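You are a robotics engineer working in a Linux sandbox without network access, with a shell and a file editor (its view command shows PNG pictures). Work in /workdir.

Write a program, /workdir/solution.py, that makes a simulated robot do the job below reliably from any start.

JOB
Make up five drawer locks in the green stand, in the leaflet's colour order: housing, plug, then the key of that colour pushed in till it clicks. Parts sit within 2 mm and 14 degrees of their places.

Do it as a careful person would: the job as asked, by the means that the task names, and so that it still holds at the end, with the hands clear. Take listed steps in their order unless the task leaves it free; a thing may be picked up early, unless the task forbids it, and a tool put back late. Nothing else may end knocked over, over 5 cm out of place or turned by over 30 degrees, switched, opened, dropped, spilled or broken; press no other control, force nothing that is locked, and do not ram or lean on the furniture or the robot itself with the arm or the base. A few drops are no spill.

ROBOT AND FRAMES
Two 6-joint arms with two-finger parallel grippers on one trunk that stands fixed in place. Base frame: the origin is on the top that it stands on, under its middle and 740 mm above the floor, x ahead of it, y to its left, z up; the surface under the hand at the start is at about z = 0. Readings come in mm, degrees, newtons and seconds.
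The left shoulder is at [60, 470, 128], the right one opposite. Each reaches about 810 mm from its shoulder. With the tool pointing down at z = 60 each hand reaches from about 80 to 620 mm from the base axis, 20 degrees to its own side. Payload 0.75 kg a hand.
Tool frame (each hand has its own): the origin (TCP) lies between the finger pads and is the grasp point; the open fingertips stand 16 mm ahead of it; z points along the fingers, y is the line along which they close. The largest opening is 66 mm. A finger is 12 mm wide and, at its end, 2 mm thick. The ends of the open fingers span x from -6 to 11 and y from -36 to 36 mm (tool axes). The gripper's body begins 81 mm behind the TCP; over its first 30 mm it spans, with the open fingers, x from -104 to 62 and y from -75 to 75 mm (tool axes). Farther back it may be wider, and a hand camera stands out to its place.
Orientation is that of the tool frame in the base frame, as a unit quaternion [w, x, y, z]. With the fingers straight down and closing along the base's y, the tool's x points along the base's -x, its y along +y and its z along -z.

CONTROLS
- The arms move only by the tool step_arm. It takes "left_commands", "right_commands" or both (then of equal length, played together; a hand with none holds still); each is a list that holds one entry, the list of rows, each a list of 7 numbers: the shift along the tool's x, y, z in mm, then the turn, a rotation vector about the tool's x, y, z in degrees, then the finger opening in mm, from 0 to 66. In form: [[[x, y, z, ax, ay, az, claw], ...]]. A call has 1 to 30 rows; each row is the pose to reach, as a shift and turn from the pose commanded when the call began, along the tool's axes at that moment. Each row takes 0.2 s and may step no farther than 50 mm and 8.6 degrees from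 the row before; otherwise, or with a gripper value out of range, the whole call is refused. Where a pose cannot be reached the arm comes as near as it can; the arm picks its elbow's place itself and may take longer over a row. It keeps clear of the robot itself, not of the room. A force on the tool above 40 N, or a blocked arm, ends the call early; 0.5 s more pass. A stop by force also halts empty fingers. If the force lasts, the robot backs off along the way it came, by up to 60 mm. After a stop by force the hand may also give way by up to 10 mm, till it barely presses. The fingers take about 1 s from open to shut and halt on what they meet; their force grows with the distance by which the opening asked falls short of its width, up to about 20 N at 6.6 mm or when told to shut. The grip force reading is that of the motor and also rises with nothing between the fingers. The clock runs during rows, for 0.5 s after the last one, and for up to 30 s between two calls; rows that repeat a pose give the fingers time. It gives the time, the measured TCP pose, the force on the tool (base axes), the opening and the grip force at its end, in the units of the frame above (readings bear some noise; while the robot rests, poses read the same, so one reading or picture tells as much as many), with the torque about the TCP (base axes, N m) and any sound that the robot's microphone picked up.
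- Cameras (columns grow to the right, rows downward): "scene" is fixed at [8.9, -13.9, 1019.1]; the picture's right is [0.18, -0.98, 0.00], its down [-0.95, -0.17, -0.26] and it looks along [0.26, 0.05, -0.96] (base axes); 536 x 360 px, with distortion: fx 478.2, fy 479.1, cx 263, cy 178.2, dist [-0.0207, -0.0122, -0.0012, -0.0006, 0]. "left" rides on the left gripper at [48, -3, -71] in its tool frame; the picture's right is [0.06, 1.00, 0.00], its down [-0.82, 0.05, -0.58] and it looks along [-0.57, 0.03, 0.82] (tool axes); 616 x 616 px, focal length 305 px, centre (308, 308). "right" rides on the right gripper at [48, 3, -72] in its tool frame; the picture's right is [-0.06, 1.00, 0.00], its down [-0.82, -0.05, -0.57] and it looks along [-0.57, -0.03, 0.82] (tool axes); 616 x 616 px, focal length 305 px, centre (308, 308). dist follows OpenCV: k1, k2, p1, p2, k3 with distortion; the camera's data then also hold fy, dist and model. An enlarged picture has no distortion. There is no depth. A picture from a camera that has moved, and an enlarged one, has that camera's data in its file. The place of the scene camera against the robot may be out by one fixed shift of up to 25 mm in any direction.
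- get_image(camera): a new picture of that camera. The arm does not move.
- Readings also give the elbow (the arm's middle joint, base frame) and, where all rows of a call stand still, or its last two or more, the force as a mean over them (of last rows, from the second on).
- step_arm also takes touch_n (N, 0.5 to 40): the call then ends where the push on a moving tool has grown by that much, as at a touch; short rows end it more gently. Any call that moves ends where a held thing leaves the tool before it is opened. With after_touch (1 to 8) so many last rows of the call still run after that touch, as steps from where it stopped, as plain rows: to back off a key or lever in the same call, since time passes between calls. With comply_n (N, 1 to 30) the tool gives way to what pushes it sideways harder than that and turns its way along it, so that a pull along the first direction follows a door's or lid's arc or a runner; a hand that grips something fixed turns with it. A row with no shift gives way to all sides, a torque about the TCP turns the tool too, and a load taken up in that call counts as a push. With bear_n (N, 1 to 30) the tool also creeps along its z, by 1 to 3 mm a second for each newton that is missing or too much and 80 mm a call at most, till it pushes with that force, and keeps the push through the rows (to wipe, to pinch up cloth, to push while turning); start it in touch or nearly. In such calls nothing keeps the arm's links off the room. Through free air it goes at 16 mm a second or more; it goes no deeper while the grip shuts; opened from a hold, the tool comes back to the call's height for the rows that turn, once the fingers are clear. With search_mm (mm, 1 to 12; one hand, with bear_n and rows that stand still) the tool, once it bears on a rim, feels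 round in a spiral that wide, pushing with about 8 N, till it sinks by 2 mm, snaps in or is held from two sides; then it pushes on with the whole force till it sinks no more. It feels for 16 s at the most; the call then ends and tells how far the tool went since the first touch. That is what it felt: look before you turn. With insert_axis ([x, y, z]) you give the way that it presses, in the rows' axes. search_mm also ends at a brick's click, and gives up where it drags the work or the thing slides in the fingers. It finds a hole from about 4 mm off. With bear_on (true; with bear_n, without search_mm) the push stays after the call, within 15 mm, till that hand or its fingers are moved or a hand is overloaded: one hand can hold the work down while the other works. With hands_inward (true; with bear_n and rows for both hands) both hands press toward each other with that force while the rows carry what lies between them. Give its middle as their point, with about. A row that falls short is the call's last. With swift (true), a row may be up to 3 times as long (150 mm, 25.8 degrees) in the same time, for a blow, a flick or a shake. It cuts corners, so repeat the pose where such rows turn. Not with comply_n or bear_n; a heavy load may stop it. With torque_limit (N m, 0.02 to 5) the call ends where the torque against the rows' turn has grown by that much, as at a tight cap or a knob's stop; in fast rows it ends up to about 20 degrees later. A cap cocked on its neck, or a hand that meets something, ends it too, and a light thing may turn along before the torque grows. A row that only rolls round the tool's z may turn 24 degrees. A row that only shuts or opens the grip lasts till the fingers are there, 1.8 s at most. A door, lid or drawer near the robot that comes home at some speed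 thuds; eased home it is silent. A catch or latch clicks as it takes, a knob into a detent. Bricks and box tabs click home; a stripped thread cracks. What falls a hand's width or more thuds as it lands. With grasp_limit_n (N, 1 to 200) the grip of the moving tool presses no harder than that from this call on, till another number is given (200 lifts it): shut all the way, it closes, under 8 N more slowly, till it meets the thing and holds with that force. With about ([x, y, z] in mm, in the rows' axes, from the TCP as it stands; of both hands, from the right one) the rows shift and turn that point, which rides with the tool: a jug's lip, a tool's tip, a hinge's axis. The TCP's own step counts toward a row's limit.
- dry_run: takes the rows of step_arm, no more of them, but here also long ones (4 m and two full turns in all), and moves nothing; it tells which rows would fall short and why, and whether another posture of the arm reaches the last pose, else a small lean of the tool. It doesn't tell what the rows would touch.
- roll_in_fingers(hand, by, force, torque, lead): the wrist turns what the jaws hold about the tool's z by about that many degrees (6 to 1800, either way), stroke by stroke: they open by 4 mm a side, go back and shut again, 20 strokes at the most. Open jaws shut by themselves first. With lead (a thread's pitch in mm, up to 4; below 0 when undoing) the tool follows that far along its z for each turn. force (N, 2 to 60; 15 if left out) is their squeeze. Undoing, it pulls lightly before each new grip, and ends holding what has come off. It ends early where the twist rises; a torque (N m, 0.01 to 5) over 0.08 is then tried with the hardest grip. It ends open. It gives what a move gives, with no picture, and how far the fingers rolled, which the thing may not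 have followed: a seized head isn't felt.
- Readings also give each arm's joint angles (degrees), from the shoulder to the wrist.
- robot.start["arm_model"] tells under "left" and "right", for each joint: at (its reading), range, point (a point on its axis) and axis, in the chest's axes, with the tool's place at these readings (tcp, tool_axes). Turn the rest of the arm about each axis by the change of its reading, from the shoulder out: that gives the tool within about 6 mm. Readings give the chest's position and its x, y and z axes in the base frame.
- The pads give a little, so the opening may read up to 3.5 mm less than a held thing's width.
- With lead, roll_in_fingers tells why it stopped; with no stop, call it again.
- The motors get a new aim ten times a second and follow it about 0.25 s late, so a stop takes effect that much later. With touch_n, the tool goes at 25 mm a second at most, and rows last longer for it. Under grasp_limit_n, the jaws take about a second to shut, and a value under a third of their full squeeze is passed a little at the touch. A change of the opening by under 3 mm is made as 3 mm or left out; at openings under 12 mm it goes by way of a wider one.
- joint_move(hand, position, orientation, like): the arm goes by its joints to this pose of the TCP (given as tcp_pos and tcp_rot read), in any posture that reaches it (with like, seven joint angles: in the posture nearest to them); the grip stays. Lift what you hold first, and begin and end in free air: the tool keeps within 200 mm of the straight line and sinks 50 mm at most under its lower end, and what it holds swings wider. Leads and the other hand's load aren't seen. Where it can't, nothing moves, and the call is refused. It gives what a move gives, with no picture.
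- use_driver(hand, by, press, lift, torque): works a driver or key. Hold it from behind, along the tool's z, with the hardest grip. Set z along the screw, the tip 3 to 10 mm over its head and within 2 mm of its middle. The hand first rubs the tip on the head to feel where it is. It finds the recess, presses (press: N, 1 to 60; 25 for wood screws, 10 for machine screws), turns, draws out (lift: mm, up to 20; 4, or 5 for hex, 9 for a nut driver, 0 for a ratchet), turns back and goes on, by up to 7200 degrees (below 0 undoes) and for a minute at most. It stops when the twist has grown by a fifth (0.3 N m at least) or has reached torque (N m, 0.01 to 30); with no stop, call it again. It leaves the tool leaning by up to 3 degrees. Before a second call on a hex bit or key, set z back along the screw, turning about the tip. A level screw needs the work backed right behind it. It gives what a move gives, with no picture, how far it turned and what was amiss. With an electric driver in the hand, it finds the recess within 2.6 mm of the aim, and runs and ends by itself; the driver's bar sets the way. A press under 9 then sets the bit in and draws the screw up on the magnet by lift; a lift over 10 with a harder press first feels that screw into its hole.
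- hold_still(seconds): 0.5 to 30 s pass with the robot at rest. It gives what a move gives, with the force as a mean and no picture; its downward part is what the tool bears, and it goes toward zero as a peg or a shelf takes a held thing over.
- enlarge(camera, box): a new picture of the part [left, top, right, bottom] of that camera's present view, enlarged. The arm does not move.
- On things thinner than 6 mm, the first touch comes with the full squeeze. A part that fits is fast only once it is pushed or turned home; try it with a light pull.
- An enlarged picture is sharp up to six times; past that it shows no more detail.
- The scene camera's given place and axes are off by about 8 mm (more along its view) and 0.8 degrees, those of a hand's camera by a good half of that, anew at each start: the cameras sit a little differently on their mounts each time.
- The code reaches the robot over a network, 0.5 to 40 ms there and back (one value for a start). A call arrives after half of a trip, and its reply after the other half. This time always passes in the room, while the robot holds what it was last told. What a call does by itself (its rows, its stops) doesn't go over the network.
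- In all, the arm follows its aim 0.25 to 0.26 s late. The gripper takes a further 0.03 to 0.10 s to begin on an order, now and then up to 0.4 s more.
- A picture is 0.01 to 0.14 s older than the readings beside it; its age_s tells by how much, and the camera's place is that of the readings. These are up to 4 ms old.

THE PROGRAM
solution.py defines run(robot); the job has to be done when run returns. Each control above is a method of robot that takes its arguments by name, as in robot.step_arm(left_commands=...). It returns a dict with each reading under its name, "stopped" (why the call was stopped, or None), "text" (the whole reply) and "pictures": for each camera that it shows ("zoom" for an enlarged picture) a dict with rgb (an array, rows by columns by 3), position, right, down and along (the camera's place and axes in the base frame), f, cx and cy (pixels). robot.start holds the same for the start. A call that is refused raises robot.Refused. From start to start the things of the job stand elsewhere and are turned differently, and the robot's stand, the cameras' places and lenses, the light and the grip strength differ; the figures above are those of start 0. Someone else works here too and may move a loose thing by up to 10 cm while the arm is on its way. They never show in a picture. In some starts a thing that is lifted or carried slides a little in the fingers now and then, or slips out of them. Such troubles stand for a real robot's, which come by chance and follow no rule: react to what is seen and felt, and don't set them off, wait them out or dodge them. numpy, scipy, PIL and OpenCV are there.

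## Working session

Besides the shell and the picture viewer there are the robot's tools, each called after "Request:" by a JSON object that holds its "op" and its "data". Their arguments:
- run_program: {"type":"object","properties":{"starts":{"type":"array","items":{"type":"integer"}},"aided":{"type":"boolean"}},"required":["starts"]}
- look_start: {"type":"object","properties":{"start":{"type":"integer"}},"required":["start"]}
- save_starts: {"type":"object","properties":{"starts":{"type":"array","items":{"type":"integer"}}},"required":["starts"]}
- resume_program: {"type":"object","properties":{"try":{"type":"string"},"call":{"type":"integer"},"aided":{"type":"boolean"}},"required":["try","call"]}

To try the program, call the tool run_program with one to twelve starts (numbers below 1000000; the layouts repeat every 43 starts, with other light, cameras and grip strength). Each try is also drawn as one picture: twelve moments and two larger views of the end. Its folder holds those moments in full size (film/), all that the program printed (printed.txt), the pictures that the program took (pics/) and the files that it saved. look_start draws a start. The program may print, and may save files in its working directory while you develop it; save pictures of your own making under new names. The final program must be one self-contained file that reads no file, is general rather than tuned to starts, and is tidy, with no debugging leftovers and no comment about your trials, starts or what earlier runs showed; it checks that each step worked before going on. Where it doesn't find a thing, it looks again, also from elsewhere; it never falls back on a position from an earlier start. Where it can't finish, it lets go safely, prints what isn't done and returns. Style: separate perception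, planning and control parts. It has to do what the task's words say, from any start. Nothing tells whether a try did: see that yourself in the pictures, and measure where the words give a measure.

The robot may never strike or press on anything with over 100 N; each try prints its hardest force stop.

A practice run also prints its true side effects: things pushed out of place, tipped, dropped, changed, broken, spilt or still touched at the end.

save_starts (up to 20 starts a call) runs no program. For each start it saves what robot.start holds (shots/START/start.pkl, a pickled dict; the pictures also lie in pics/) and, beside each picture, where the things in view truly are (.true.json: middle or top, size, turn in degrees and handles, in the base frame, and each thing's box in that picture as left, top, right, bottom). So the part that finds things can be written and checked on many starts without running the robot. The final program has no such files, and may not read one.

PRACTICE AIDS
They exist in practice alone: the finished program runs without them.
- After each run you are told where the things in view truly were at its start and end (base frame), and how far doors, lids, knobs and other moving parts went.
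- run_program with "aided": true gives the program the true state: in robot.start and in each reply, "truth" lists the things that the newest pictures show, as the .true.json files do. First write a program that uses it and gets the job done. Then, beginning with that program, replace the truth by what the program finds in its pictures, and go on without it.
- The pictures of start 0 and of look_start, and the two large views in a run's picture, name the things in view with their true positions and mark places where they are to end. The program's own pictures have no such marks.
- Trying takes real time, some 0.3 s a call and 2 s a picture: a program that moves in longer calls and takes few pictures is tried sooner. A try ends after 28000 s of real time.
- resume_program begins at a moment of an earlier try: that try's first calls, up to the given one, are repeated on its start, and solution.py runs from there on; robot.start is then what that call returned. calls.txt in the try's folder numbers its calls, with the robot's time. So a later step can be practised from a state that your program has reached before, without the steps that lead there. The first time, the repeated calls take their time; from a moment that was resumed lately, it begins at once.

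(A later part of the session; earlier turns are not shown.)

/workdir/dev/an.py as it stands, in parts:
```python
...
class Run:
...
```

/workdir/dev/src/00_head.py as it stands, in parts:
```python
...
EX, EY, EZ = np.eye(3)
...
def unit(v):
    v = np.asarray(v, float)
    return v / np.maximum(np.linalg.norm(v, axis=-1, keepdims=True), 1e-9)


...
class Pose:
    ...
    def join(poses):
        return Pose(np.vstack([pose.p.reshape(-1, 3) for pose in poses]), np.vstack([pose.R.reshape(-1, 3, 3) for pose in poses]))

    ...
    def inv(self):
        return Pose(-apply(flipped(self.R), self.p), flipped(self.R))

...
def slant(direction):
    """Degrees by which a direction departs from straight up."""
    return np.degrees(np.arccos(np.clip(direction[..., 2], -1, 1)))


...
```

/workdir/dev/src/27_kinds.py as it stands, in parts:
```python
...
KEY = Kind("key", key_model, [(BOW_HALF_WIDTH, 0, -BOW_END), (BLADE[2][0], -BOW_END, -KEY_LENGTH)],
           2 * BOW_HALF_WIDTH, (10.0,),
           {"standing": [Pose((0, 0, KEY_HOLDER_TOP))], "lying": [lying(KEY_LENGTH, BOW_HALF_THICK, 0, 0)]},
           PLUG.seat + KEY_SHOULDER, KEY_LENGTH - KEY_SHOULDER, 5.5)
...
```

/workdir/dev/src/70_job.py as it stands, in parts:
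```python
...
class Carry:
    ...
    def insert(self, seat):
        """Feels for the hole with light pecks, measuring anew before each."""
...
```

```bash
cd /workdir; export OMP_NUM_THREADS=1 OPENBLAS_NUM_THREADS=1; cat dev/an.py; cat dev/src/40_kin*; python3 dev/tl.py 022_start17 1690 2100 -v | head -150
```

```text
from tools import *
import pickle,time
def unplain(x):
    if isinstance(x,tuple) and len(x)==3 and isinstance(x[0],str) and x[0]=='POSE': return Pose(x[1],x[2])
    if isinstance(x,(list,tuple)): return type(x)(unplain(a) for a in x)
    if isinstance(x,dict): return {k:unplain(a) for k,a in x.items()}
    return x
KN={k.name:k for k in KINDS}
def mk(n,p,c,sc):
    P=Part(KN[n],p,dict.fromkeys(COLOURS,0.),sc); P.colour=c; return P
class Run:
    def __init__(s,d):
        s.d=d if d.startswith('runs') else 'runs/'+d; s.log=[(n,unplain(kw),r) for n,kw,r in lg.load(s.d)]; s.start=int(s.d.split('start')[1])
    def notes(s,key): return [(i,kw) for i,(n,kw,r) in enumerate(s.log) if n=='note' and key in kw]
    def view(s,i):
        while not (s.log[i][0]=='note' and 'cam' in s.log[i][1]): i-=1
        kw=s.log[i][1]; v=vw(list(s.log[i-1][2]['pictures'].values())[0]); v.camera=kw['cam']; tool=kw['tool']; v.tool=tool
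        for side in (1,-1):
            for c in (FINGER_CORNERS,FINGER_ROOT): v.hide(tool(finger_points(c,kw['width'],side)))
        m=2*int(0.25*v.scale(tool(FINGERTIP)))+3; v.hidden=cv2.dilate(v.hidden,np.ones((m,m),np.uint8)); return v
    def truth(s):
        T={}
        L=[t for n,kw,r in s.log for t in r.get('truth',[])]
        if not L:
            for k in (s.start%43,s.start%43+43):
                for f in glob.glob('shots/%d/pics/*.true.json'%k): L+=json.load(open(f))['things']
        for t in L: T.setdefault((t['name'],tuple(np.round(np.array(t['centre'])/8))),t)
        return list(T.values())
    def survey(s,k=0):
        W=World([(60,470,0),(60,-470,0)]); i,kw=s.notes('surveyed')[k]; W.stand=kw['stand']; W.boards=kw['boards']; l=s.notes('leaflet')[-1][1]; W.leaflet=l['leaflet']
        W.locks=[Lock(j,c) for j,c in enumerate(l['order'])]
        lo=s.notes('surveyed')[k-1][0] if k else 0
        V=[s.view(j) for j,_ in s.notes('tile') if lo<j<i]
        for v in V: v.hide(W.leaflet(rectangle(LEAFLET_HALF_WIDTH + 4, LEAFLET_HEIGHT / 2, 0, 30)[:, :3] + EY * (LEAFLET_HEIGHT / 2 - 3)))
        return W,V,[(mk(n,p,c,sc),Fit(p,sc,ct)) for n,c,p,sc,ct in kw['surveyed']]
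def name_of(p): return 'drawer lock housing' if p.kind is HOUSING else p.colour+('-capped plug' if p.kind is PLUG else ' key')
def compare(found,T,verbose=True):
    T=[t for t in T if 'housing' in t['name'] or 'capped' in t['name'] or t['name'].endswith(' key')]; used=set(); out=[]; good=[]
    for p,f in found:
        c=[(np.linalg.norm(p.middle-t['centre']),j) for j,t in enumerate(T) if t['name']==name_of(p)]
        d,j=min(c) if c else (99,-1)
        if d<12 and j not in used and p.standing==(T[j]['tilt']<20): used.add(j); good.append((f.score,f.evidence,d,p.kind.name[0]+('' if p.standing else '_')))
        else: out.append('FALSE %s %s %s tilt%.0f s%.2f e%.0f'%(p.kind.name,p.colour,p.middle.round(),slant(p.pose.R[:,2]),f.score,f.evidence))
    out+=['MISS %s %s t%d'%(t['name'],t['centre'],t['tilt']) for j,t in enumerate(T) if j not in used]
    return ' '.join('%s%.0f/%.0f'%(k,100*s,e) for s,e,d,k in sorted(good)[:15])+' maxd %.1f'%max([g[2] for g in good]+[0]),out
def show(V,found,W,sc=0.45,cols=6,spots=False):
    ims=[]
    for v in V:
        im=np.clip(v.rgb[:,:,::-1]*1.25,0,255).astype(np.uint8); n=0
        for p,f in found:
            if v.shows(v.project(p.middle)): n+=1; im=draw(v,placed(p.kind.model(1.5)(p.pose.inv()(v.camera.p)),p.pose),im)
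        for b in W.boards: im=draw(v,placed(board_model(b.p[2])(b.inv()(v.camera.p)),b),im,(255,255,0))
        if spots:
            for s,uv,_ in busy_spots(v,W): n+=1; cv2.circle(im,tuple(uv.astype(int)),8,(0,0,255),2); cv2.putText(im,'%.0f'%(s*1000),tuple(uv.astype(int)+12),0,1,(0,0,255),2)
            v.forget()
        if n: ims.append(im)
    mont(ims,cols,'view/m1.png',sc)
if __name__=='__main__':
    R=Run(sys.argv[1]); W,V,F=R.survey(); g,o=compare(F,R.truth()); print(g); print('\n'.join(o))
    print([kw['first'] for i,kw in R.notes('first')],R.notes('calibrated')[0][1],[kw['board'] for i,kw in R.notes('board')],len(R.notes('spot')))
    show(V,F,W,0.5,6,True)


# ---------------------------------------------------------------- planning: kinematics and clearance

# The readings that belong to true joints, and the elbow angle past which a hand is near its own base.
JOINTS, FOLDED = [0, 1, 3, 4, 5, 6], 125.0


class Chain:
    """Kinematics of one arm, from the model that the robot gives of itself."""

    def __init__(self, start, side):
        model = start["arm_model"][side]
        chest = Pose(start["chest position"], orthonormal(np.array(start["chest axes"]).T))
        self.rest = np.array(model["at"])[JOINTS]
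        self.low, self.high = np.array(model["range"])[JOINTS].T
        self.points = chest(np.array(model["point"])[JOINTS])
        self.axes = unit(np.array(model["axis"])[JOINTS] @ chest.R.T)
        self.tool = chest * Pose(model["tcp"], orthonormal(np.array(model["tool_axes"]).T))

    def links(self, q):
        """The tool's pose, the joints' axes and a point on each of them."""
        R, t, axes, points = np.eye(3), np.zeros(3), [], []
        for j in range(6):
            axes.append(R @ self.axes[j] + 0 * q[..., :1])
            points.append(R @ self.points[j] + t + 0 * q[..., :1])
            R = R @ about(self.axes[j], q[..., j] - self.rest[j])
            t = points[j] - R @ self.points[j]
        return Pose(t, R) * self.tool, np.stack(axes, -2), np.stack(points, -2)

    def pose(self, q):
        return self.links(q)[0]

    def jacobian(self, q):
        tool, axes, points = self.links(q)
        return tool, np.vstack([np.radians(np.cross(axes, tool.p - points)).T, axes.T])

    def solve(self, goal, seed):
        """The joint angles next to a seed that give a pose, or None."""
        q = np.array(seed, float)
        for _ in range(30):
            tool, jac = self.jacobian(q)
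            step = np.linalg.solve(jac.T @ jac + 1e-4 * np.eye(6), jac.T @ goal.minus(tool))
            q += step * min(1.0, 25.0 / max(np.abs(step).max(), 1e-9))
            if np.abs(step).max() < 2e-3:
                return q
        return None

    def reach(self, goals):
        """Joint angles for poses in the arm's usual posture; NaN for a pose that is out of reach."""
        axes, (_, shoulder, elbow, _, wrist, _) = self.axes, self.points
        upper, fore = elbow - shoulder, wrist - elbow
        aim = goals(self.tool.inv()(wrist)) - shoulder
        cosine = ((aim ** 2).sum(-1) - upper @ upper - fore @ fore) / (2 * np.linalg.norm(upper) * np.linalg.norm(fore))

        def bend(axis, a, b, cosine):
            now = angle_about(axis, a, b)
            return np.sign(now) * np.degrees(np.arccos(np.clip(cosine, -1, 1))) - now

        d0, d2 = angle_about(axes[0], wrist - shoulder, aim), bend(axes[2], upper, fore, cosine)
        d1 = angle_about(axes[1], upper + about(axes[2], d2) @ fore, apply(about(axes[0], -d0), aim))
        rest = flipped(about(axes[0], d0) @ about(axes[1], d1) @ about(axes[2], d2)) @ goals.R @ self.tool.R.T
        d4 = bend(axes[4], axes[3], axes[5], rest @ axes[5] @ axes[3])
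        d3 = angle_about(axes[3], about(axes[4], d4) @ axes[5], rest @ axes[5])
        d5 = angle_about(axes[5], axes[4], flipped(about(axes[3], d3) @ about(axes[4], d4)) @ rest @ axes[4])
        q = wrap(self.rest + np.stack([d0, d1, d2, d3, d4, d5], -1))
        good = (np.abs(cosine) < 1) & np.all((q > self.low + 4) & (q < self.high - 4), -1)
        return np.where(good[..., None], q, np.nan)

    def strain(self, q):
        """A cost for postures near a straight or folded elbow, a straight wrist or a joint's end."""
        shortfalls = [(q[..., 2], 50, 14), (-q[..., 2], -145, -168), (q[..., 4], 35, 14), (-np.abs(q[..., 3]), -70, -130),
                      (np.minimum(q - self.low, self.high - q).min(-1), 16, 5)]
        cost = 0.02 * np.abs(q[..., 5])
        for value, easy, worst in shortfalls:
            share = np.maximum((easy - value) / (easy - worst), 0)
            cost = cost + np.where(share < 1, 40 * share ** 2, np.inf)
        return np.nan_to_num(cost, nan=np.inf, posinf=np.inf)


def clearance(centres, radii, solids, limit):
    """For each row of spheres, the least gap to any solid, up to a limit."""
    gaps = np.full(centres.shape[:2], float(limit))
    x, y, z = np.ascontiguousarray(np.moveaxis(centres, -1, 0), np.float32)
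    for solid in solids:
        low, high, margin = solid.corners.min(0), solid.corners.max(0), np.float32(radii + limit)
        near = (z < high[2] + margin) & (x > low[0] - margin) & (x < high[0] + margin) & (y > low[1] - margin) & (y < high[1] + margin)
        rows, columns = np.nonzero(near)
        gaps[rows, columns] = np.minimum(gaps[rows, columns], solid.distance(centres[rows, columns]) - radii[columns])
    return gaps.min(1)


def arm_clearance(chain, q, spheres, solids, limit, table=0.0):
    """The least gap between the forearm or some spheres on the tool and the solids or the table, for each posture."""
    gaps = []
    for first in range(0, len(q), 1000):
        tool, _, points = chain.links(q[first:first + 1000])
        forearm = points[:, 4:5] + np.linspace(0.15, 0.9, 6)[:, None] * (points[:, 2:3] - points[:, 4:5])
        centres, radii = np.concatenate([tool(spheres[:, :3]), forearm], 1), np.r_[spheres[:, 3], [40] * 6]
        gaps.append(np.minimum(clearance(centres, radii, solids, limit), (centres[..., 2] - radii).min(1) - table))
    return np.concatenate(gaps) if gaps else np.zeros(0)
saw[kb84/1 ky76/37] 
1702 c693 t1008 PICK key r c1 (53.3 -317.6 59.0) lean20 
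   cr(0.2 0.7 5.9) F(-0.2 0.5 2.4) sh-0.8 
   cr(-0.1 0.5 0.5) F(0.8 -0.1 2.5) sh0.5 
   cr(0.0 -1.1 -1.1) F(-0.3 0.9 2.3) sh-0.6 2nd73(0.7 0.1 1.2) 
   cr(0.2 1.2 5.3) F(0.0 0.5 2.5) sh0.0 
   cr(-0.1 1.2 1.9) F(-0.1 1.1 2.4) sh0.6 
   cr(0.3 0.3 -0.4) F(-0.6 -0.7 1.3) sh-0.4 g(-0.3 0.4 0.6) H75(-0.9 -0.5 0.6 -1.7 0.1 -0.8) SEAT c5 H71(-0.0 -0.1 0.0 0.2 -0.0 0.0) S55(0.3 -1.2 -0.6) H74(-0.7 -3.4 1.4 -0.7 -7.8 -0.3) S55(0.0 -0.8 0.5) 
   cr(0.2 0.4 7.3) F(1.4 3.9 2.5) sh-2.7 
   cr(0.2 -0.0 2.7) F(2.3 4.8 1.5) sh-2.6 
   cr(0.2 -0.4 -0.3) F(3.3 11.3 8.3) sh-1.0 peck6.8(0.2 -0.4) 
   cr(-0.1 -0.1 17.5) F(2.7 8.3 12.3) sh6.0 
   cr(-0.3 1.4 17.1) F(1.2 7.6 16.8) sh5.6 
   cr(-0.7 2.9 16.6) F(0.1 7.8 23.8) sh11.2 
   cr(-1.1 5.5 15.5) F(2.1 13.5 29.4) sh16.0 
   cr(-1.2 6.2 26.8) F(1.1 10.8 28.2) sh1.9 
   cr(-1.2 7.3 26.0) F(1.5 11.0 29.4) sh1.7 
   cr(-6.8 8.6 18.0) F(-0.9 12.4 22.2) sh-3.8 
   cr(-8.5 7.5 8.5) F(1.9 15.3 17.2) sh-7.0 
   cr(-3.9 1.5 -5.5) F(-0.1 2.4 5.7) sh-11.5 drv-12.5 S53(0.2 -1.2 -0.1) IN54/21(0.1 -0.7 27.1 5.7) 
1786 !!the key isn't in the blue lock S49(0.1 -0.2 -0.2) IN27/9(-1.6 -5.1 3.5 3.4) S58(0.2 -1.5 -0.5) IN28/12(1.5 2.5 3.8 -6.3) 
1839 SURVEY 4 parts 3 boards 
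1840 c754 t1086 PICK key l c199 (196.4 -7.4 45.8) lean8 S50(0.1 -0.4 0.2) saw[] 
1850 !!a key is no longer where it was seen S49(-0.2 -0.1 -0.2) IN29/11(-1.9 -2.0 -1.0 3.0) S59(-0.0 -1.7 -0.2) IN27/9(-1.2 -0.8 -0.6 5.1) 
1911 SURVEY 4 parts 3 boards 
1912 c777 t1136 PICK key l c194 (197.1 -7.8 44.8) lean13 S51(0.2 -0.5 0.1) saw[] 
1922 !!a key is no longer where it was seen S49(0.5 -0.4 0.0) IN27/13(0.5 -2.9 -1.3 -6.3) S58(0.2 -1.7 -0.2) IN27/9(-1.6 0.4 5.3 1.7) 
1978 SURVEY 4 parts 3 boards 
1979 c800 t1190 PICK key l c196 (196.5 -6.9 46.0) lean7 S48(0.0 -0.2 0.0) saw[] 
1989 !!a key is no longer where it was seen S49(0.0 -0.3 -0.2) IN31/13(-1.9 -3.0 -0.6 3.8) S59(0.2 -1.8 -0.4) IN30/7(-0.5 0.7 7.9 -0.4) 
2052 SURVEY 4 parts 3 boards 
2053 c823 t1244 PICK key l c191 (197.3 -7.8 45.0) lean12 S52(0.0 -0.2 0.1) saw[] 
2063 !!a key is no longer where it was seen S49(0.6 0.0 -0.2) IN33/16(-1.8 -1.6 -2.8 1.6) S58(0.2 -1.7 -0.3) IN28/12(1.8 1.0 7.5 -1.9) 
```

```bash
cd /workdir; export OMP_NUM_THREADS=1 OPENBLAS_NUM_THREADS=1; python3 - <<'E'
import sys; sys.path.insert(0,'dev')
from an import *
R=Run('022_start17')
for i in range(1700,1860):
    n,kw,r=R.log[i]
    if n=='note' and ('held' in kw or 'seated' in kw or 'found' in kw or 'second' in kw): print(i,list(kw)[:2])
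    if n=='step_arm' and i<1790: print(i,'step',r['right_grip_width'],r['right_finger_force'],r.get('heard'),r['right_contact_force'],r['right_moment'])
E
```

```text
1701 ['inspected', 'found']
1704 step 33.1 0.0 None [0.5, 0.4, 2.6] [-0.17, -0.02, 0.06]
1705 step 33.1 0.0 None [-0.2, 0.5, 2.4] [-0.1, 0.1, 0.0]
1707 step 33.1 0.1 None [0.8, -0.1, 2.5] [-0.12, -0.01, 0.1]
1709 step 33.1 0.0 None [-0.3, 0.9, 2.3] [-0.03, 0.06, -0.05]
1713 ['second', 'shift']
1714 step 33.1 0.1 None [-0.7, -0.9, 1.0] [-0.13, 0.07, -0.01]
1716 step 33.1 0.1 None [0.0, 0.5, 2.5] [-0.13, -0.02, 0.08]
1718 step 33.1 0.1 None [-0.1, 1.1, 2.4] [-0.11, -0.02, 0.07]
1720 step 33.1 0.0 None [-0.6, -0.7, 1.3] [-0.09, 0.02, -0.01]
1722 step 33.1 0.1 None [-0.1, -0.6, -2.8] [0.07, -0.05, 0.0]
1723 step 33.1 0.0 None [0.2, -0.8, -2.6] [0.11, -0.12, 0.02]
1726 step 23.0 31.9 None [-0.5, 0.9, -0.5] [0.02, -0.04, 0.0]
1727 step 23.0 31.9 None [0.1, 1.2, -3.8] [0.15, 0.04, -0.09]
1728 step 23.0 32.1 None [0.4, 0.9, -3.5] [0.17, -0.03, -0.01]
1731 ['held', 'kind']
1733 step 23.0 31.9 None [-2.9, -8.4, -1.3] [-0.13, 0.12, 0.0]
1736 ['held', 'kind']
1738 step 23.0 31.9 None [3.8, 11.6, 0.7] [-0.08, 0.11, -0.03]
1741 ['held', 'kind']
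1743 step 23.0 32.1 None [-2.5, -10.6, -2.9] [0.13, 0.02, 0.0]
1745 step 23.0 32.1 None [-1.4, -7.4, -2.1] [0.16, 0.01, 0.0]
1747 step 23.0 31.9 None [-4.2, -11.3, -2.6] [0.14, 0.03, 0.03]
1749 step 23.0 32.3 None [1.4, 3.9, 2.5] [-0.14, -0.01, 0.0]
1751 step 23.0 32.0 None [2.3, 4.8, 1.5] [-0.13, -0.01, -0.01]
1753 step 23.0 32.0 None [3.3, 11.3, 8.3] [-0.22, 0.01, -0.02]
1756 step 23.0 31.9 None [2.7, 8.3, 12.3] [-0.2, -0.12, -0.02]
1758 step 23.0 31.7 None [1.2, 7.6, 16.8] [-0.27, -0.08, 0.01]
1760 step 23.0 31.5 None [0.1, 7.8, 23.8] [-0.38, -0.08, 0.02]
1762 step 23.3 32.0 None [2.1, 13.5, 29.4] [-0.36, -0.07, -0.02]
1764 step 23.3 32.5 None [1.1, 10.8, 28.2] [-0.33, -0.2, -0.01]
1766 step 23.3 32.2 None [1.5, 11.0, 29.4] [-0.42, -0.2, -0.02]
1768 step 24.0 32.0 None [-0.9, 12.4, 22.2] [-0.28, -0.24, 0.03]
1770 step 23.5 31.7 None [1.9, 15.3, 17.2] [-0.26, -0.21, 0.11]
1772 step 23.0 31.8 None [-0.1, 2.4, 5.7] [-0.25, 0.01, -0.03]
1775 step 23.0 32.1 None [2.9, 11.2, 4.9] [-0.23, 0.01, -0.02]
1776 step 33.1 0.1 None [3.1, 9.1, 1.0] [-0.17, 0.01, 0.0]
1777 step 33.1 0.0 None [2.1, 8.4, -1.7] [-0.12, 0.08, -0.03]
1778 step 33.1 0.1 None [0.4, 0.6, -2.0] [0.13, 0.04, 0.02]
1782 ['seated', 'kind']
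1783 step 33.1 0.1 None [1.8, 8.5, 1.0] [-0.11, -0.02, -0.01]
1784 step 33.1 0.1 None [-0.4, 0.4, -2.9] [0.15, 0.03, 0.01]
1785 step 33.1 0.2 None [0.8, 3.0, -2.4] [0.09, 0.04, 0.02]
1787 step 66.0 0.1 None [3.7, -0.7, 2.3] [-0.08, 0.09, 0.0]
1788 step 66.0 0.0 None [2.9, 0.1, 1.1] [-0.03, 0.01, 0.01]
1792 ['seated', 'kind']
1798 ['seated', 'kind']
1846 ['inspected', 'found']
1855 ['seated', 'kind']
```

```bash
cd /workdir; export OMP_NUM_THREADS=1 OPENBLAS_NUM_THREADS=1; python3 dev/pv.py 022_start17 1731 1736 1741 1782 1792 1846
```

```text
(no output)
```

View /workdir/view/m1.png

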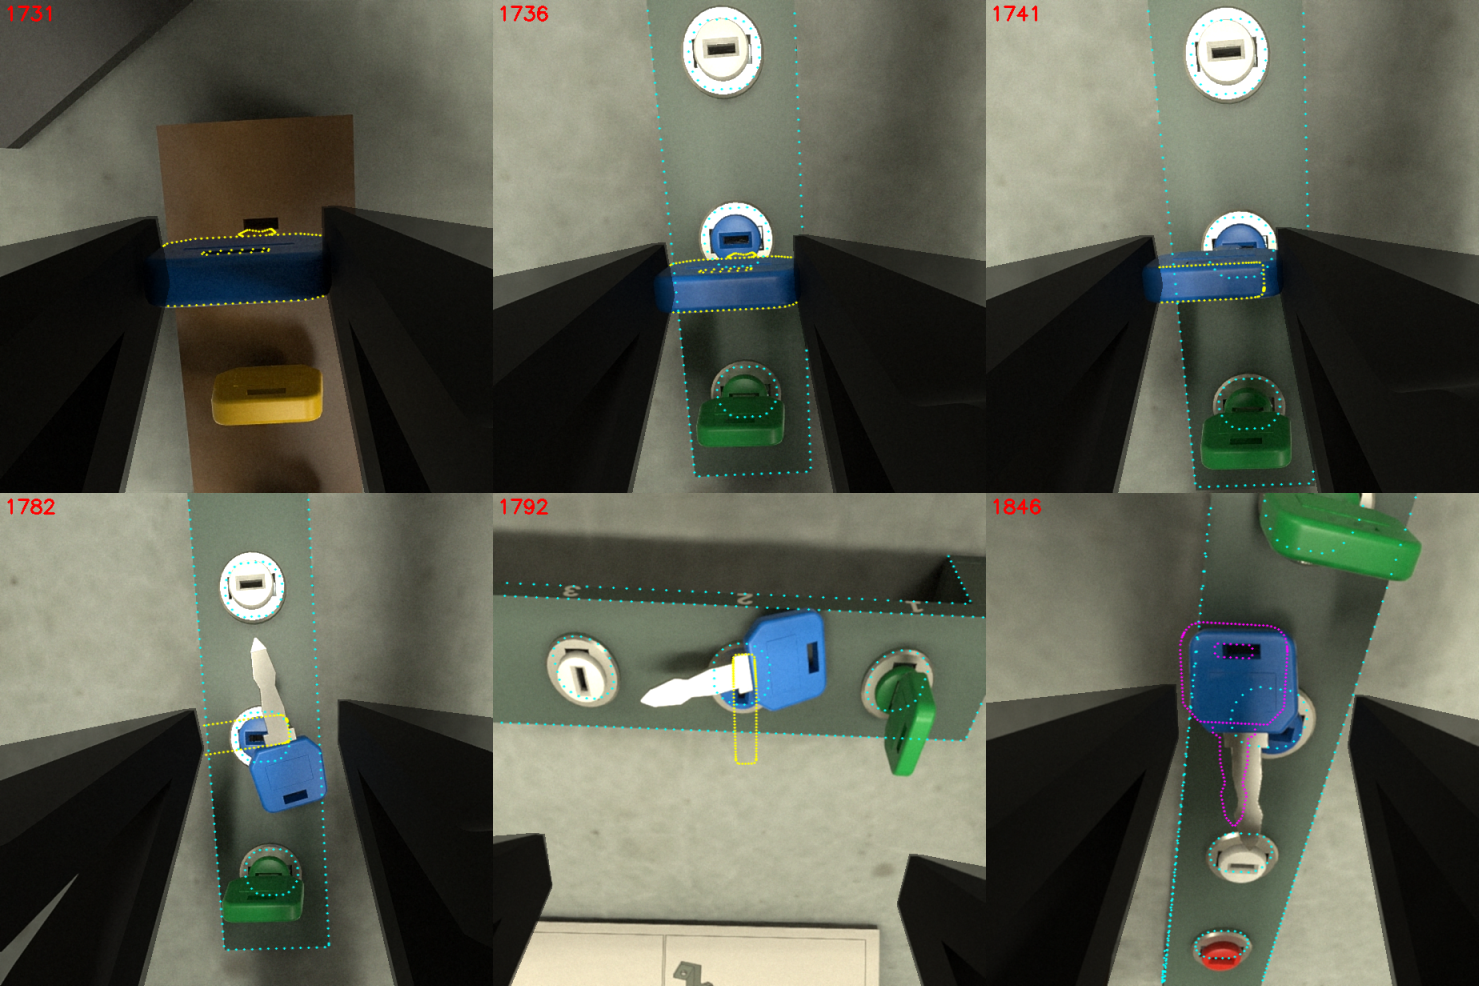

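```bash
cd /workdir; export OMP_NUM_THREADS=1 OPENBLAS_NUM_THREADS=1; python3 - <<'E'
import sys; sys.path.insert(0,'dev')
from an import *
for rn in ['021_start1','021_start4','022_start6','022_start31','022_start17']:
    R=Run(rn); on=False; print(rn)
    for i,(n,kw,r) in enumerate(R.log):
        if n=='note':
            if 'held' in kw: H=kw['held']
            if 'peck' in kw and kw['kind']=='key':
                on=True; eye=H.inv()(np.array([48,0,-71.])); ang=slant(unit(eye-KEY.middle*0.35))
                print('\n',i,'ang%.0f y%.1f peck%.1f'%(ang,H(-10*EZ)[1],kw['depth']),end=' ')
            if 'driven' in kw: on=False
            if on and 'creep' in kw: print('%.0f:%.0fN'%(kw['creep'][2],kw['force'][2]),end=' ')
        elif on and r.get('heard'): print('<>',end='')
    print()
E
python3 dev/tl.py 022_start31 660 1070
```

```text
021_start1

 1379 ang74 y0.0 peck-0.2 8:1N 7:4N 3:2N 1:2N -0:2N 
 1402 ang73 y0.0 peck6.8 12:3N 8:5N 4:6N -0:7N <>9:7N 
 1495 ang18 y-0.2 peck7.1 10:4N 3:5N -1:4N 7:4N <>4:4N 
 1589 ang28 y-0.1 peck6.8 10:2N 4:4N 0:5N 10:5N 8:5N <>6:11N 
 1682 ang28 y-0.0 peck6.3 12:2N 7:3N 3:6N -0:6N 9:4N <>7:5N 
 1780 ang27 y0.0 peck6.1 12:4N 6:3N 2:6N 0:6N 9:6N <>7:6N 
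021_start4

 1185 ang39 y-0.1 peck6.2 13:4N 6:5N -1:6N 9:6N <>7:6N 
 1275 ang28 y-0.1 peck6.8 10:4N 5:5N 2:5N -1:6N 8:5N 6:5N <>5:9N 
 1367 ang27 y-0.2 peck9.2 10:3N 5:4N 0:6N 10:5N <>7:5N 
 1457 ang28 y-0.1 peck7.8 10:3N 5:2N 1:6N -1:6N 8:4N 7:6N <>4:5N 
 1546 ang28 y0.1 peck6.8 12:3N 5:4N 1:6N -0:6N 8:5N <>7:6N 
022_start6

 1387 ang48 y-0.2 peck7.6 12:4N 9:4N 6:6N -0:5N 10:5N <>8:5N 
 1476 ang39 y-0.3 peck8.1 10:3N 5:6N 0:5N 9:4N <>6:4N 
 1572 ang30 y-0.4 peck0.6 12:1N 11:2N 9:2N 7:2N 6:2N 5:2N 2:4N -0:2N 
 1601 ang34 y-0.2 peck6.8 14:4N 8:3N 4:5N 0:5N <>8:5N 
 1699 ang29 y-0.5 peck2.7 5:2N 3:2N 0:2N 
 1716 ang31 y-0.0 peck6.5 12:5N 6:6N 4:9N 1:11N -1:9N <>7:6N 
 1813 ang29 y-0.2 peck7.6 11:3N 5:5N -0:5N 10:5N 8:6N <>6:8N 
022_start31

 1678 ang49 y-0.1 peck8.3 9:3N 3:6N -1:6N <>8:5N 
 1772 ang50 y-0.1 peck7.2 13:4N 7:5N 2:6N -0:5N 9:5N <>7:5N 
 1864 ang27 y-0.0 peck7.2 11:3N 5:6N 3:7N 0:7N 10:7N <>7:8N 
 1954 ang27 y-0.2 peck8.0 11:4N 5:4N 2:7N -1:6N 9:6N 7:5N <>5:6N 
 2046 ang30 y-0.2 peck6.6 13:4N 7:4N 3:8N -1:5N 8:6N <>6:5N 
022_start17

 1659 ang29 y-0.2 peck7.5 11:2N 6:5N 1:5N 1:6N -1:5N 8:6N <>6:8N 
 1755 ang3 y-3.5 peck6.8 17:12N 17:17N 17:24N 15:29N 27:28N 26:29N 18:22N 9:17N -5:6N 
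 2394 ang29 y-0.2 peck6.4 13:3N 7:4N 2:5N -1:5N 8:6N <>7:8N 
 2496 ang29 y-0.2 peck8.1 11:4N 5:3N 1:5N -0:6N 9:5N <>6:5N 
 2593 ang28 y-0.2 peck8.2 10:4N 3:5N -2:5N 8:6N <>5:6N 
 2679 ang14 y0.1 peck8.9 9:4N 5:6N 3:9N -0:7N 9:8N <>6:9N 
S62 IN66/63(0.1 0.1 -0.1 2.4) 
664 c269 t383 PICK plug l c503 (148.5 355.8 7.7) lean19 S70 saw[pg55/2] 
676 c271 t394 PICK plug l c505 (148.9 356.8 9.6) lean18 2nd45(-0.2 0.1 -0.6) g(-0.5 1.3 15.2) 
715 !!the left hand holds nothing 
765 SURVEY 10 parts 3 boards 
766 c305 t430 PICK plug l c528 (148.8 356.4 7.5) lean19 S71 saw[pg49/2] 
778 c307 t451 PICK plug l c523 (149.2 357.1 9.5) lean17 2nd47(-0.4 -0.1 -0.4) 
805 !!the way down to a plug is blocked 
857 SURVEY 10 parts 3 boards 
858 c334 t479 PICK plug l c543 (149.3 356.5 7.3) lean20 S76 saw[pg46/3] 
869 c336 t502 PICK plug l c542 (149.9 357.3 9.7) lean17 2nd50(0.0 -0.1 -0.5) 
894 !!the way down to a plug is blocked 
945 SURVEY 10 parts 3 boards 
946 c362 t529 PICK plug l c556 (149.5 356.7 9.5) lean19 S78 saw[pg47/1] 
957 c364 t552 PICK plug l c559 (149.8 357.4 10.1) lean16 2nd51(-0.1 -0.2 -0.6) 
982 !!the way down to a plug is blocked 
1033 SURVEY 10 parts 3 boards 
1034 c390 t581 PICK plug l c571 (149.4 356.5 9.7) lean19 S76 saw[pg48/1] 
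1045 c392 t604 PICK plug l c572 (149.8 357.1 8.7) lean17 2nd49(-0.1 -0.0 0.6) g(0.5 -0.6 0.1) H50 
```

```bash
cd /workdir; export OMP_NUM_THREADS=1 OPENBLAS_NUM_THREADS=1; python3 - <<'E'
import sys; sys.path.insert(0,'dev')
from an import *
R=Run('022_start31')
f=lambda a:'('+' '.join('%.1f'%x for x in np.ravel(a))+')'
for i in list(range(674,716))+list(range(778,806)):
    n,kw,r=R.log[i]
    if n=='dry_run': print(i,r['text'][:200])
    if n=='step_arm': print(i,f(r['left_tcp_pos']),r['left_grip_width'],f(r['left_contact_force']),'cmd',f(kw['left_commands'][0][-1]),r['stopped'], [l for l in r['text'].split('\n') if 'short' in l or 'clear' in l or 'near' in l])
    if n=='note' and 'pick' in kw: print('pick',kw['pick'].p,kw['pick'].R.round(2))
print(R.log[790][2].get('text'))
E
python3 dev/pv.py 022_start31 675 690
```

```text
pick [141.93 365.93  19.57] [[-0.47  0.87  0.16]
 [ 0.87  0.42  0.26]
 [ 0.16  0.26 -0.95]]
677 every row is in reach
678 (138.8 359.3 47.1) 23.8 (1.8 -2.6 0.6) cmd (8.8 -4.1 10.5 -0.2 -0.4 1.0 23.8) None []
679 (138.5 360.7 38.0) 23.8 (-0.4 -1.4 3.2) cmd (-0.3 -2.0 10.5 -0.3 0.8 0.2 23.8) None []
681 (139.2 359.5 30.0) 23.8 (1.0 -0.8 3.0) cmd (-2.3 -2.1 7.4 0.0 -0.3 -0.1 23.8) None []
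686 (139.3 358.8 28.2) 23.8 (1.1 0.0 2.2) cmd (-0.6 -1.7 5.0 0.1 0.1 -0.0 23.8) None ["left hand out of reach, approached as far as the arm can: row 1 (row 1: the arm would meet the robot's body; short by 3.0 mm and 0.0 degrees)"]
688 (139.2 359.0 27.8) 23.8 (0.7 -0.9 3.3) cmd (-0.6 -1.3 3.8 0.1 -0.1 -0.0 23.8) None ["left hand out of reach, approached as far as the arm can: row 1 (row 1: the arm would meet the robot's body; short by 3.0 mm and 0.0 degrees)"]
690 (139.2 359.0 24.1) 23.8 (1.4 -0.4 3.2) cmd (-0.7 -1.4 3.8 0.1 -0.2 -0.0 23.8) None []
692 (138.8 357.7 19.2) 23.8 (-0.1 -2.0 2.0) cmd (-0.7 -1.4 3.8 0.1 -0.2 -0.0 23.8) None []
694 (139.3 358.9 17.8) 23.8 (-0.6 -0.6 2.3) cmd (0.4 0.1 1.8 -0.2 0.1 0.0 23.8) None []
696 (139.3 359.0 17.7) 23.8 (-0.2 -0.6 2.8) cmd (0.7 -3.1 0.9 0.8 0.2 -0.7 23.8) None ["left hand out of reach, approached as far as the arm can: row 1 (row 1: the arm would meet the robot's body; short by 4.0 mm and 1.0 degrees)"]
698 (139.3 359.1 17.7) 23.8 (1.2 -1.0 2.1) cmd (-0.5 -0.7 0.9 0.2 -0.1 -0.0 23.8) None []
700 (139.2 359.2 17.6) 23.8 (0.6 0.9 1.9) cmd (-0.6 -0.8 0.9 0.2 -0.2 -0.0 23.8) None []
702 (140.0 365.6 27.0) 23.8 (0.4 0.5 -3.9) cmd (1.1 6.1 -11.3 -1.2 0.5 0.9 23.8) None []
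703 (143.4 354.1 29.4) 23.8 (-1.3 4.4 0.3) cmd (-11.7 -3.4 -2.3 1.3 -1.3 -0.4 23.8) None []
705 (142.1 355.1 31.7) 23.8 (0.5 -4.2 -1.4) cmd (7.4 1.0 -0.5 0.0 0.1 -0.8 23.8) None []
707 (141.3 358.6 32.1) 23.8 (0.4 0.3 -0.2) cmd (2.2 0.8 -0.0 -0.2 0.6 0.5 23.8) None []
710 (141.0 358.4 32.1) 0.0 (1.9 -2.2 -0.5) cmd (-0.0 0.0 -0.0 0.0 -0.0 -0.0 0.0) None []
711 (140.9 358.7 31.6) 0.0 (-0.1 1.7 0.9) cmd (-2.4 -0.3 -0.7 -0.1 -0.2 0.1 0.0) None []
712 (141.3 358.7 31.7) 24.1 (-0.2 1.2 -0.6) cmd (0.0 0.0 -0.0 -0.0 0.0 -0.0 23.8) None []
713 (142.3 356.2 46.4) 24.1 (0.4 -0.4 -5.0) cmd (-1.5 3.5 -17.3 0.3 -1.0 -0.1 23.8) None []
714 (141.9 357.0 75.2) 24.1 (0.2 0.3 -4.0) cmd (2.5 7.1 -27.1 -0.0 -0.0 0.1 23.8) None []
pick [142.26 366.27  19.58] [[-0.47  0.87  0.16]
 [ 0.87  0.42  0.25]
 [ 0.15  0.26 -0.95]]
779 every row is in reach
780 (139.5 356.8 47.0) 23.5 (1.5 -3.6 -0.2) cmd (3.8 -7.1 12.0 1.4 -2.3 -0.2 23.8) None []
781 (139.0 360.4 36.8) 23.5 (0.3 -1.1 2.3) cmd (2.3 0.1 11.3 -1.0 1.7 0.4 23.8) None []
783 (140.3 360.4 28.6) 23.5 (-0.4 -0.7 2.9) cmd (-1.0 -1.4 8.0 -0.3 0.3 -0.3 23.8) None []
788 (139.4 358.3 27.7) 23.5 (0.6 0.0 1.8) cmd (-1.8 -2.3 -0.1 0.6 -0.5 -0.1 23.8) None []
790 (139.9 359.0 23.2) 23.5 (-0.1 -0.2 2.2) cmd (0.4 -0.0 5.8 -0.5 0.6 -0.2 23.8) None []
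792 (139.9 358.8 20.6) 23.8 (-3.2 1.5 20.2) cmd (-0.3 -2.1 4.5 0.2 0.2 0.0 23.8) None []
794 (140.1 358.6 20.5) 24.1 (-3.5 1.3 22.9) cmd (-0.5 -1.9 3.2 0.3 -0.0 -0.3 23.8) None []
796 (140.3 358.5 20.4) 24.1 (-2.6 2.1 24.4) cmd (-0.2 -1.8 3.1 0.3 0.0 -0.1 23.8) None ["left hand out of reach, approached as far as the arm can: row 1 (row 1: the arm would meet the robot's body; short by 3.0 mm and 0.0 degrees)"]
798 (140.7 358.6 20.5) 24.1 (-3.3 1.7 23.3) cmd (0.1 -1.8 3.0 0.3 0.1 0.0 23.8) None ["left hand out of reach, approached as far as the arm can: row 1 (row 1: the arm would meet the robot's body; short by 4.0 mm and 0.0 degrees)"]
800 (140.8 358.6 20.5) 24.1 (-2.6 1.0 22.8) cmd (0.3 -2.2 3.1 0.4 0.1 0.0 23.8) None ["left hand out of reach, approached as far as the arm can: row 1 (row 1: the arm would meet the robot's body; short by 4.0 mm and 0.0 degrees)"]
802 (142.9 363.1 31.6) 23.5 (-0.9 -0.5 -4.4) cmd (-2.9 9.1 -17.4 -1.7 -0.9 -0.0 23.8) None []
803 (144.8 359.6 48.8) 23.5 (0.1 0.9 -4.4) cmd (-2.7 3.9 -17.3 0.3 -1.1 0.3 23.8) None []
804 (144.8 359.6 77.0) 23.5 (1.5 -0.1 -4.7) cmd (2.6 8.1 -26.9 -0.0 -0.1 0.1 23.8) None []
time_s: 466.4
left_tcp_pos: [139.9, 359.0, 23.2]
left_tcp_rot: [0.016, 0.49, 0.86, 0.142]
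left_contact_force: [-0.1, -0.2, 2.2]
left_moment: [0.13, 0.07, 0.1]
left_grip_width: 23.5
left_finger_force: 0.1
left_joint angles: [73.4, -19.7, 0.0, 155.7, -15.9, 55.2, 24.5]
left_elbow: [47.0, 513.1, 431.0]
right_tcp_pos: [272.8, -482.9, 240.3]
right_tcp_rot: [0.023, 0.002, 1.0, -0.008]
right_contact_force: [1.1, 0.2, 0.7]
right_moment: [-0.01, 0.04, 0.02]
right_grip_width: 66.0
right_finger_force: 0.0
right_joint angles: [-2.7, -29.3, 0.0, 115.3, -0.8, 91.5, -2.5]
right_elbow: [-35.0, -466.1, 418.8]
left joints allow a turn about the tool's z of: [20.0, 0.0]
chest position: [-0.1, 0.0, 128.1]
chest axes: [[1.0, 0.0, 0.0], [0.0, 1.0, 0.0], [0.0, 0.0, 1.0]]
```

View /workdir/view/m1.png

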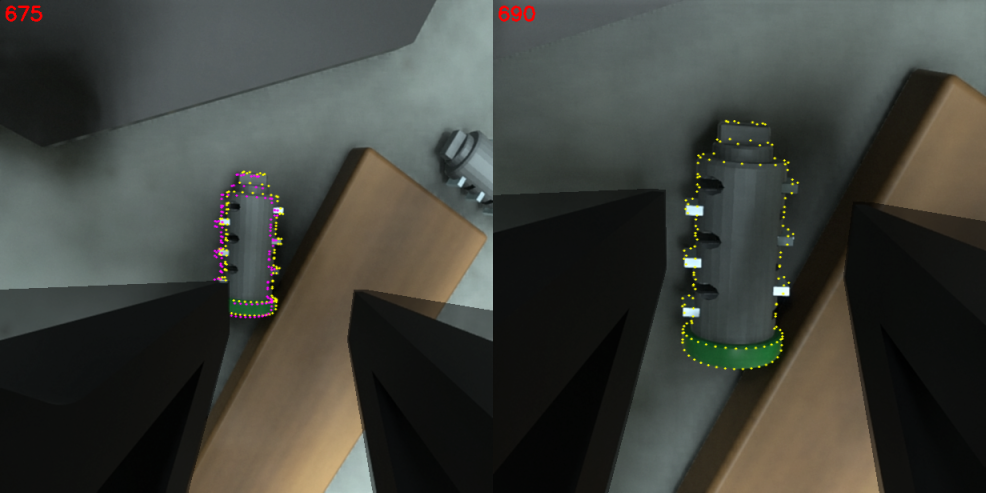

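```bash
cd /workdir; export OMP_NUM_THREADS=1 OPENBLAS_NUM_THREADS=1; cp -r dev/src dev/src_022; cat dev/t20.py; sed -n 95,200p dev/src/20_vision.py; python3 dev/tl.py 022_start30 600 1400 | cut -c1-260
```

```text
from tools import *
import pickle,time
class FA:
    def __init__(s,st,side):
        s.side=side; s.chain=Chain(st,side); s.pose=s.chain.tool; s.offset=np.zeros(6); s.berth=Solid(Pose(s.chain.points[0]*[1,1,0]),(0,0,88),106)
        s.eye=Eye(s.chain.tool.inv()*View(st['pictures'][side]).camera)
def truth_all(s):
    T={}
    for k in (s,s+43):
        for f in glob.glob('shots/%d/pics/*.true.json'%k):
            d=json.load(open(f)); d=d if isinstance(d,list) else [v for v in d.values() if isinstance(v,list)][0]
            for t in d: T[t['name'],tuple(np.round(np.array(t.get('centre',t.get('middle')))/5))]=t
    return list(T.values())
ORDER=['green','blue','white','red','yellow']
def world_of(s,arms,flip=0):
    W=World([a.chain.points[0] for a in arms]); sx,sy=pickle.load(open('dev/stands.pkl','rb'))[s][0][:2]
    W.stand=upright(sx,sy,44,-90); W.locks=[Lock(k,c) for k,c in enumerate(ORDER)]
    for t in truth_all(s):
        n=t['name']; c=t['centre']
        if n=='leaflet': W.leaflet=upright(*c[:2],0,t['yaw'])*Pose((0,-96.5,0))*LEAFLET_LEAN
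        elif 'holder' in n or 'board' in n: W.boards.append(upright(*c[:2],t['size'][2],t['yaw']))
        elif 'carton' not in n:
            kind=HOUSING if 'housing' in n else PLUG if 'plug' in n else KEY
            pose=upright(*c[:2],t['foot_top_z'][1],t['yaw']) if t['tilt']<20 else upright(*c[:2],0,t['yaw']+flip)*kind.rests['lying'][0]
            W.parts.append(Part(kind,pose,dict.fromkeys(COLOURS,0.))); W.parts[-1].colour=n.split('-')[0].split()[0]
    if W.leaflet is None: W.leaflet=upright(520,-100,0,-90)*LEAFLET_LEAN
    return W
def sim(s,flip=0):
    st=pickle.load(open('shots/%d/start.pkl'%s,'rb')); arms=[FA(st,'left'),FA(st,'right')]; W=world_of(s,arms,flip); out=''
    for kind in KINDS:
        for lock in W.locks:
            c=[p for p in W.parts if p.kind is kind and (kind is HOUSING or p.colour==lock.colour)]
            out+=' '
            if c:
                part=max(c,key=lambda p:p.pose.p[1])
                for k in range(4):
                    P=Plan(W,arms,part,lock); cost,arm,tool=P.pick()
                    if not np.isfinite(cost): out+='XXX'; break
                    c2,goal,seat,held=P.place(arm,tool.inv()*part.pose)
                    out+='%s%s%d'%('' if part.standing else '_',arm.side[0],slant(-tool.R[:,2])+.5)+('(%d)'%cost if cost>75 and k==0 else '')
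                    if seat: break
                    part.pose=goal; out+='>'
                W.parts.remove(part)
            else: out+='?'
            lock.parts[kind]=lock.seat(kind)
        out+=' |'
    return out
if __name__=='__main__':
    for s in eval(sys.argv[1]):
        t=time.time(); print(s,sim(s,int(sys.argv[2]) if len(sys.argv)>2 else 0),'%.0fs'%(time.time()-t),flush=True)
def strokes(points, gap, closed=False, dark=0):
    """Edge samples along a polyline, as rows of point, tangent and dark side (1 left, -1 right, 0 either)."""
    points = np.asarray(points, float)
    if closed:
        points = np.vstack([points, points[:1]])
    rows = []
        n = max(1, int(round(np.linalg.norm(b - a) / gap)))
        at = a + (np.arange(n)[:, None] + 0.5) / n * (b - a)
        rows.append(np.c_[at, np.tile(unit(b - a), (n, 1)), np.full(n, dark)])
    return np.vstack(rows)


def ring(radius, z, count, dark=0):
    """Edge samples of a level circle round the z axis; its inside is on the left."""
    a = (np.arange(count) + 0.5) * 2 * np.pi / count
    c, s, zero = np.cos(a), np.sin(a), np.zeros(count)
    return np.c_[radius * c, radius * s, zero + z, -s, c, zero, zero + dark]


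def placed(edges, pose):
    return np.c_[pose(edges[:, :3]), edges[:, 3:6] @ pose.R.T, edges[:, 6]]


def behind(points, eye, low, high, radius=None):
    """Which points a box hides from the eye; with a radius, the box is cut to a drum round the z axis."""
    way = eye - points
    way = np.where(np.abs(way) < 1e-9, 1e-9, way)
    a, b = (np.array(low) + 0.05 - points) / way, (np.array(high) - 0.05 - points) / way
    enter, leave = np.minimum(a, b).max(1), np.maximum(a, b).min(1)
    if radius is not None:
        square = (way[:, :2] ** 2).sum(1)
        nearest = -(points[:, :2] * way[:, :2]).sum(1) / square
        miss = ((points[:, :2] + nearest[:, None] * way[:, :2]) ** 2).sum(1)
        half = np.sqrt(np.maximum((radius - 0.05) ** 2 - miss, 0) / square)
        enter, leave = np.maximum(enter, nearest - half), np.minimum(leave, nearest + half)
    return (enter < leave) & (leave > 0) & (enter < 1)


def image_edges(view, edges):
    """Where edge samples fall in a view, and the normals that point to their right side."""
    uv = view.project(edges[:, :3])
    along = unit(view.project(edges[:, :3] + 0.1 * edges[:, 3:6]) - uv)
    return uv, np.c_[-along[:, 1], along[:, 0]]


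def contrast(change, dark):
    """Strength, 0 to 1, of colour steps; a step with the wrong side dark counts for nothing."""
    size = (change ** 2).mean(-1) + 2 * change.var(-1)
    size = size * (change.sum(-1) * dark >= 0)
    return size / (size + 0.045 ** 2), np.sqrt(size)


def edge_peaks(view, uv, normal, dark, reach):
    """Offsets and strengths of the colour steps on each normal, within reach pixels."""
    step = max(1.0, round(reach / 10))
    half = int(np.ceil(reach / step)) + 2
    offsets = np.arange(-half, half + 1) * step
    at = uv[:, None] + offsets[None, :, None] * normal[:, None]
    along = (normal[:, ::-1] * [1, -1])[:, None] * 1.5 * step
    image = view.tone(0.7 * step)
    profile = (sample(image, at - along) + sample(image, at) + sample(image, at + along)) / 3
    strength, size = contrast(profile[:, 2:] - profile[:, :-2], dark[:, None])
    before, here, after = size[:, :-2], size[:, 1:-1], size[:, 2:]
    peak = (here > before) & (here >= after)
    fine = 0.5 * (before - after) / np.minimum(before - 2 * here + after, -1e-9)
    return offsets[2:-2] + np.where(peak, fine, 0) * step, peak * strength[:, 1:-1] * (0.8 + 0.2 * here / (here + 0.2))


class Fit:
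    """Result of an edge fit: the pose, the share of edges met, and how many were in sight."""

    def __init__(self, pose, score=0.0, count=0, information=None):
        self.pose, self.score, self.count, self.information = pose, score, count, information

    @property
    def evidence(self):
        return (self.score - 0.3) * self.count


def fit_edges(sights, pose, slack, reaches, prior=None):
    """Moves a pose till the edges of its model lie on the colour steps of the pictures.

    sights are pairs of a view and a model, which gives the edges that an eye in the model's frame sees.
    slack is the expected error of the prior pose in mm and degrees, reaches the search widths in mm.
    """
    prior = pose if prior is None else prior
    stiffness = 1 / np.maximum(np.asarray(slack, float), 1e-3) ** 2
    fit = Fit(pose)
    for reach in reaches:
        found = []
        for view, model in sights:
            edges = placed(model(pose.inv()(view.camera.p)), pose)
            uv, normal = image_edges(view, edges)
            keep = view.shows(uv) & (view.depth(edges[:, :3]) > 15)
            if keep.sum() < 3:
                continue
            edges, uv, normal = edges[keep], uv[keep], normal[keep]
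            pixels = max(2.5, reach * view.scale(edges[:, :3].mean(0)))
            gradient = np.stack([((view.project(edges[:, :3] + 0.01 * e) - uv) * normal).sum(1) for e in np.eye(3)], 1)
            jac = 100 * np.c_[gradient, np.radians(np.cross(edges[:, :3] - pose.p, gradient))]
            found.append((jac, *edge_peaks(view, uv, normal, edges[:, 6], pixels), pixels))
        if not found:
            return Fit(pose)
        step, off = np.zeros(6), pose.minus(prior)
        for share in (0.6, 0.45, 0.33, 0.25, 0.25):
g(-0.4 0.2 0.2) H63 SEAT c50 H67 S59 H69 S59 peck5.2(0.1 -0.0) drv5.3 S55 IN63/76(0.0 0.2 -0.0 -1.4) 
645 c241 t338 PICK housing r c45 (328.5 -68.4 24.0) lean2 S71 saw[hy82/2] 
657 c244 t349 PICK housing r c33 (329.5 -67.1 24.3) lean1 2nd71(-0.1 -0.2 0.7) g(-0.4 0.7 -0.2) H60 SEAT c46 H69 S75 H71(0.0 0.0 -0.2 1.4 -3.2 -0.2) S79 peck6.7(-3.2 2.6) drv4.5 S74 IN78/79(-0.1 -0.0 0.1 -1.1) 
720 c275 t386 PICK plug l c39 (426.9 253.6 33.0) lean1 saw[pg69/2] 
732 c278 t395 PICK plug l c28 (428.5 254.1 33.0) lean1 2nd64(0.2 -0.1 -0.5) g(0.1 0.3 -0.6) H64 SEAT c39 H56 S57 H52 S57 peck11.9(-0.0 0.5) drv5.0 S55 IN69/75(-0.1 0.7 -2.1 -0.1) 
801 c312 t435 PICK plug l c181 (212.3 111.1 7.5) lean42 S64 saw[pw67/31] 
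816 !!a plug is no longer where it was seen 
862 SURVEY 9 parts 3 boards 
863 c329 t454 PICK plug l c173 (211.2 110.9 6.8) lean43 S66 saw[pw68/32] 
878 !!a plug is no longer where it was seen 
925 SURVEY 9 parts 3 boards 
926 c346 t487 PICK plug l c176 (211.0 111.2 6.9) lean43 S65 saw[pw66/31] 
941 !!a plug is no longer where it was seen 
992 SURVEY 9 parts 3 boards 
993 c363 t522 PICK plug l c183 (210.9 111.2 6.8) lean43 S64 saw[pw67/31] 
1008 !!a plug is no longer where it was seen 
1057 SURVEY 8 parts 3 boards 
1058 c380 t560 PICK plug l c156 (210.9 111.1 6.8) lean43 S65 saw[p-70/31] 
1076 !!a plug is no longer where it was seen 
1126 SURVEY 8 parts 3 boards 
1127 c397 t597 PICK plug l c156 (211.3 111.1 6.8) lean43 S67 saw[p-66/31] 
1145 !!a plug is no longer where it was seen 
1191 SURVEY 8 parts 3 boards 
1192 c414 t633 PICK plug l c156 (211.0 111.2 6.7) lean43 S63 saw[p-67/31] 
1210 !!a plug is no longer where it was seen 
1261 SURVEY 8 parts 3 boards 
1262 c431 t668 PICK plug l c156 (211.0 111.0 6.8) lean43 S66 saw[p-69/31] 
1278 !!a plug is no longer where it was seen 
1329 SURVEY 8 parts 3 boards 
1330 c448 t703 PICK plug l c62 (165.0 378.9 33.1) lean11 S72 saw[pr73/3 pw33/37] 
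1343 c450 t722 PICK plug l c175 (136.7 402.2 33.0) lean28 
1348 !!the left arm fell short 
```

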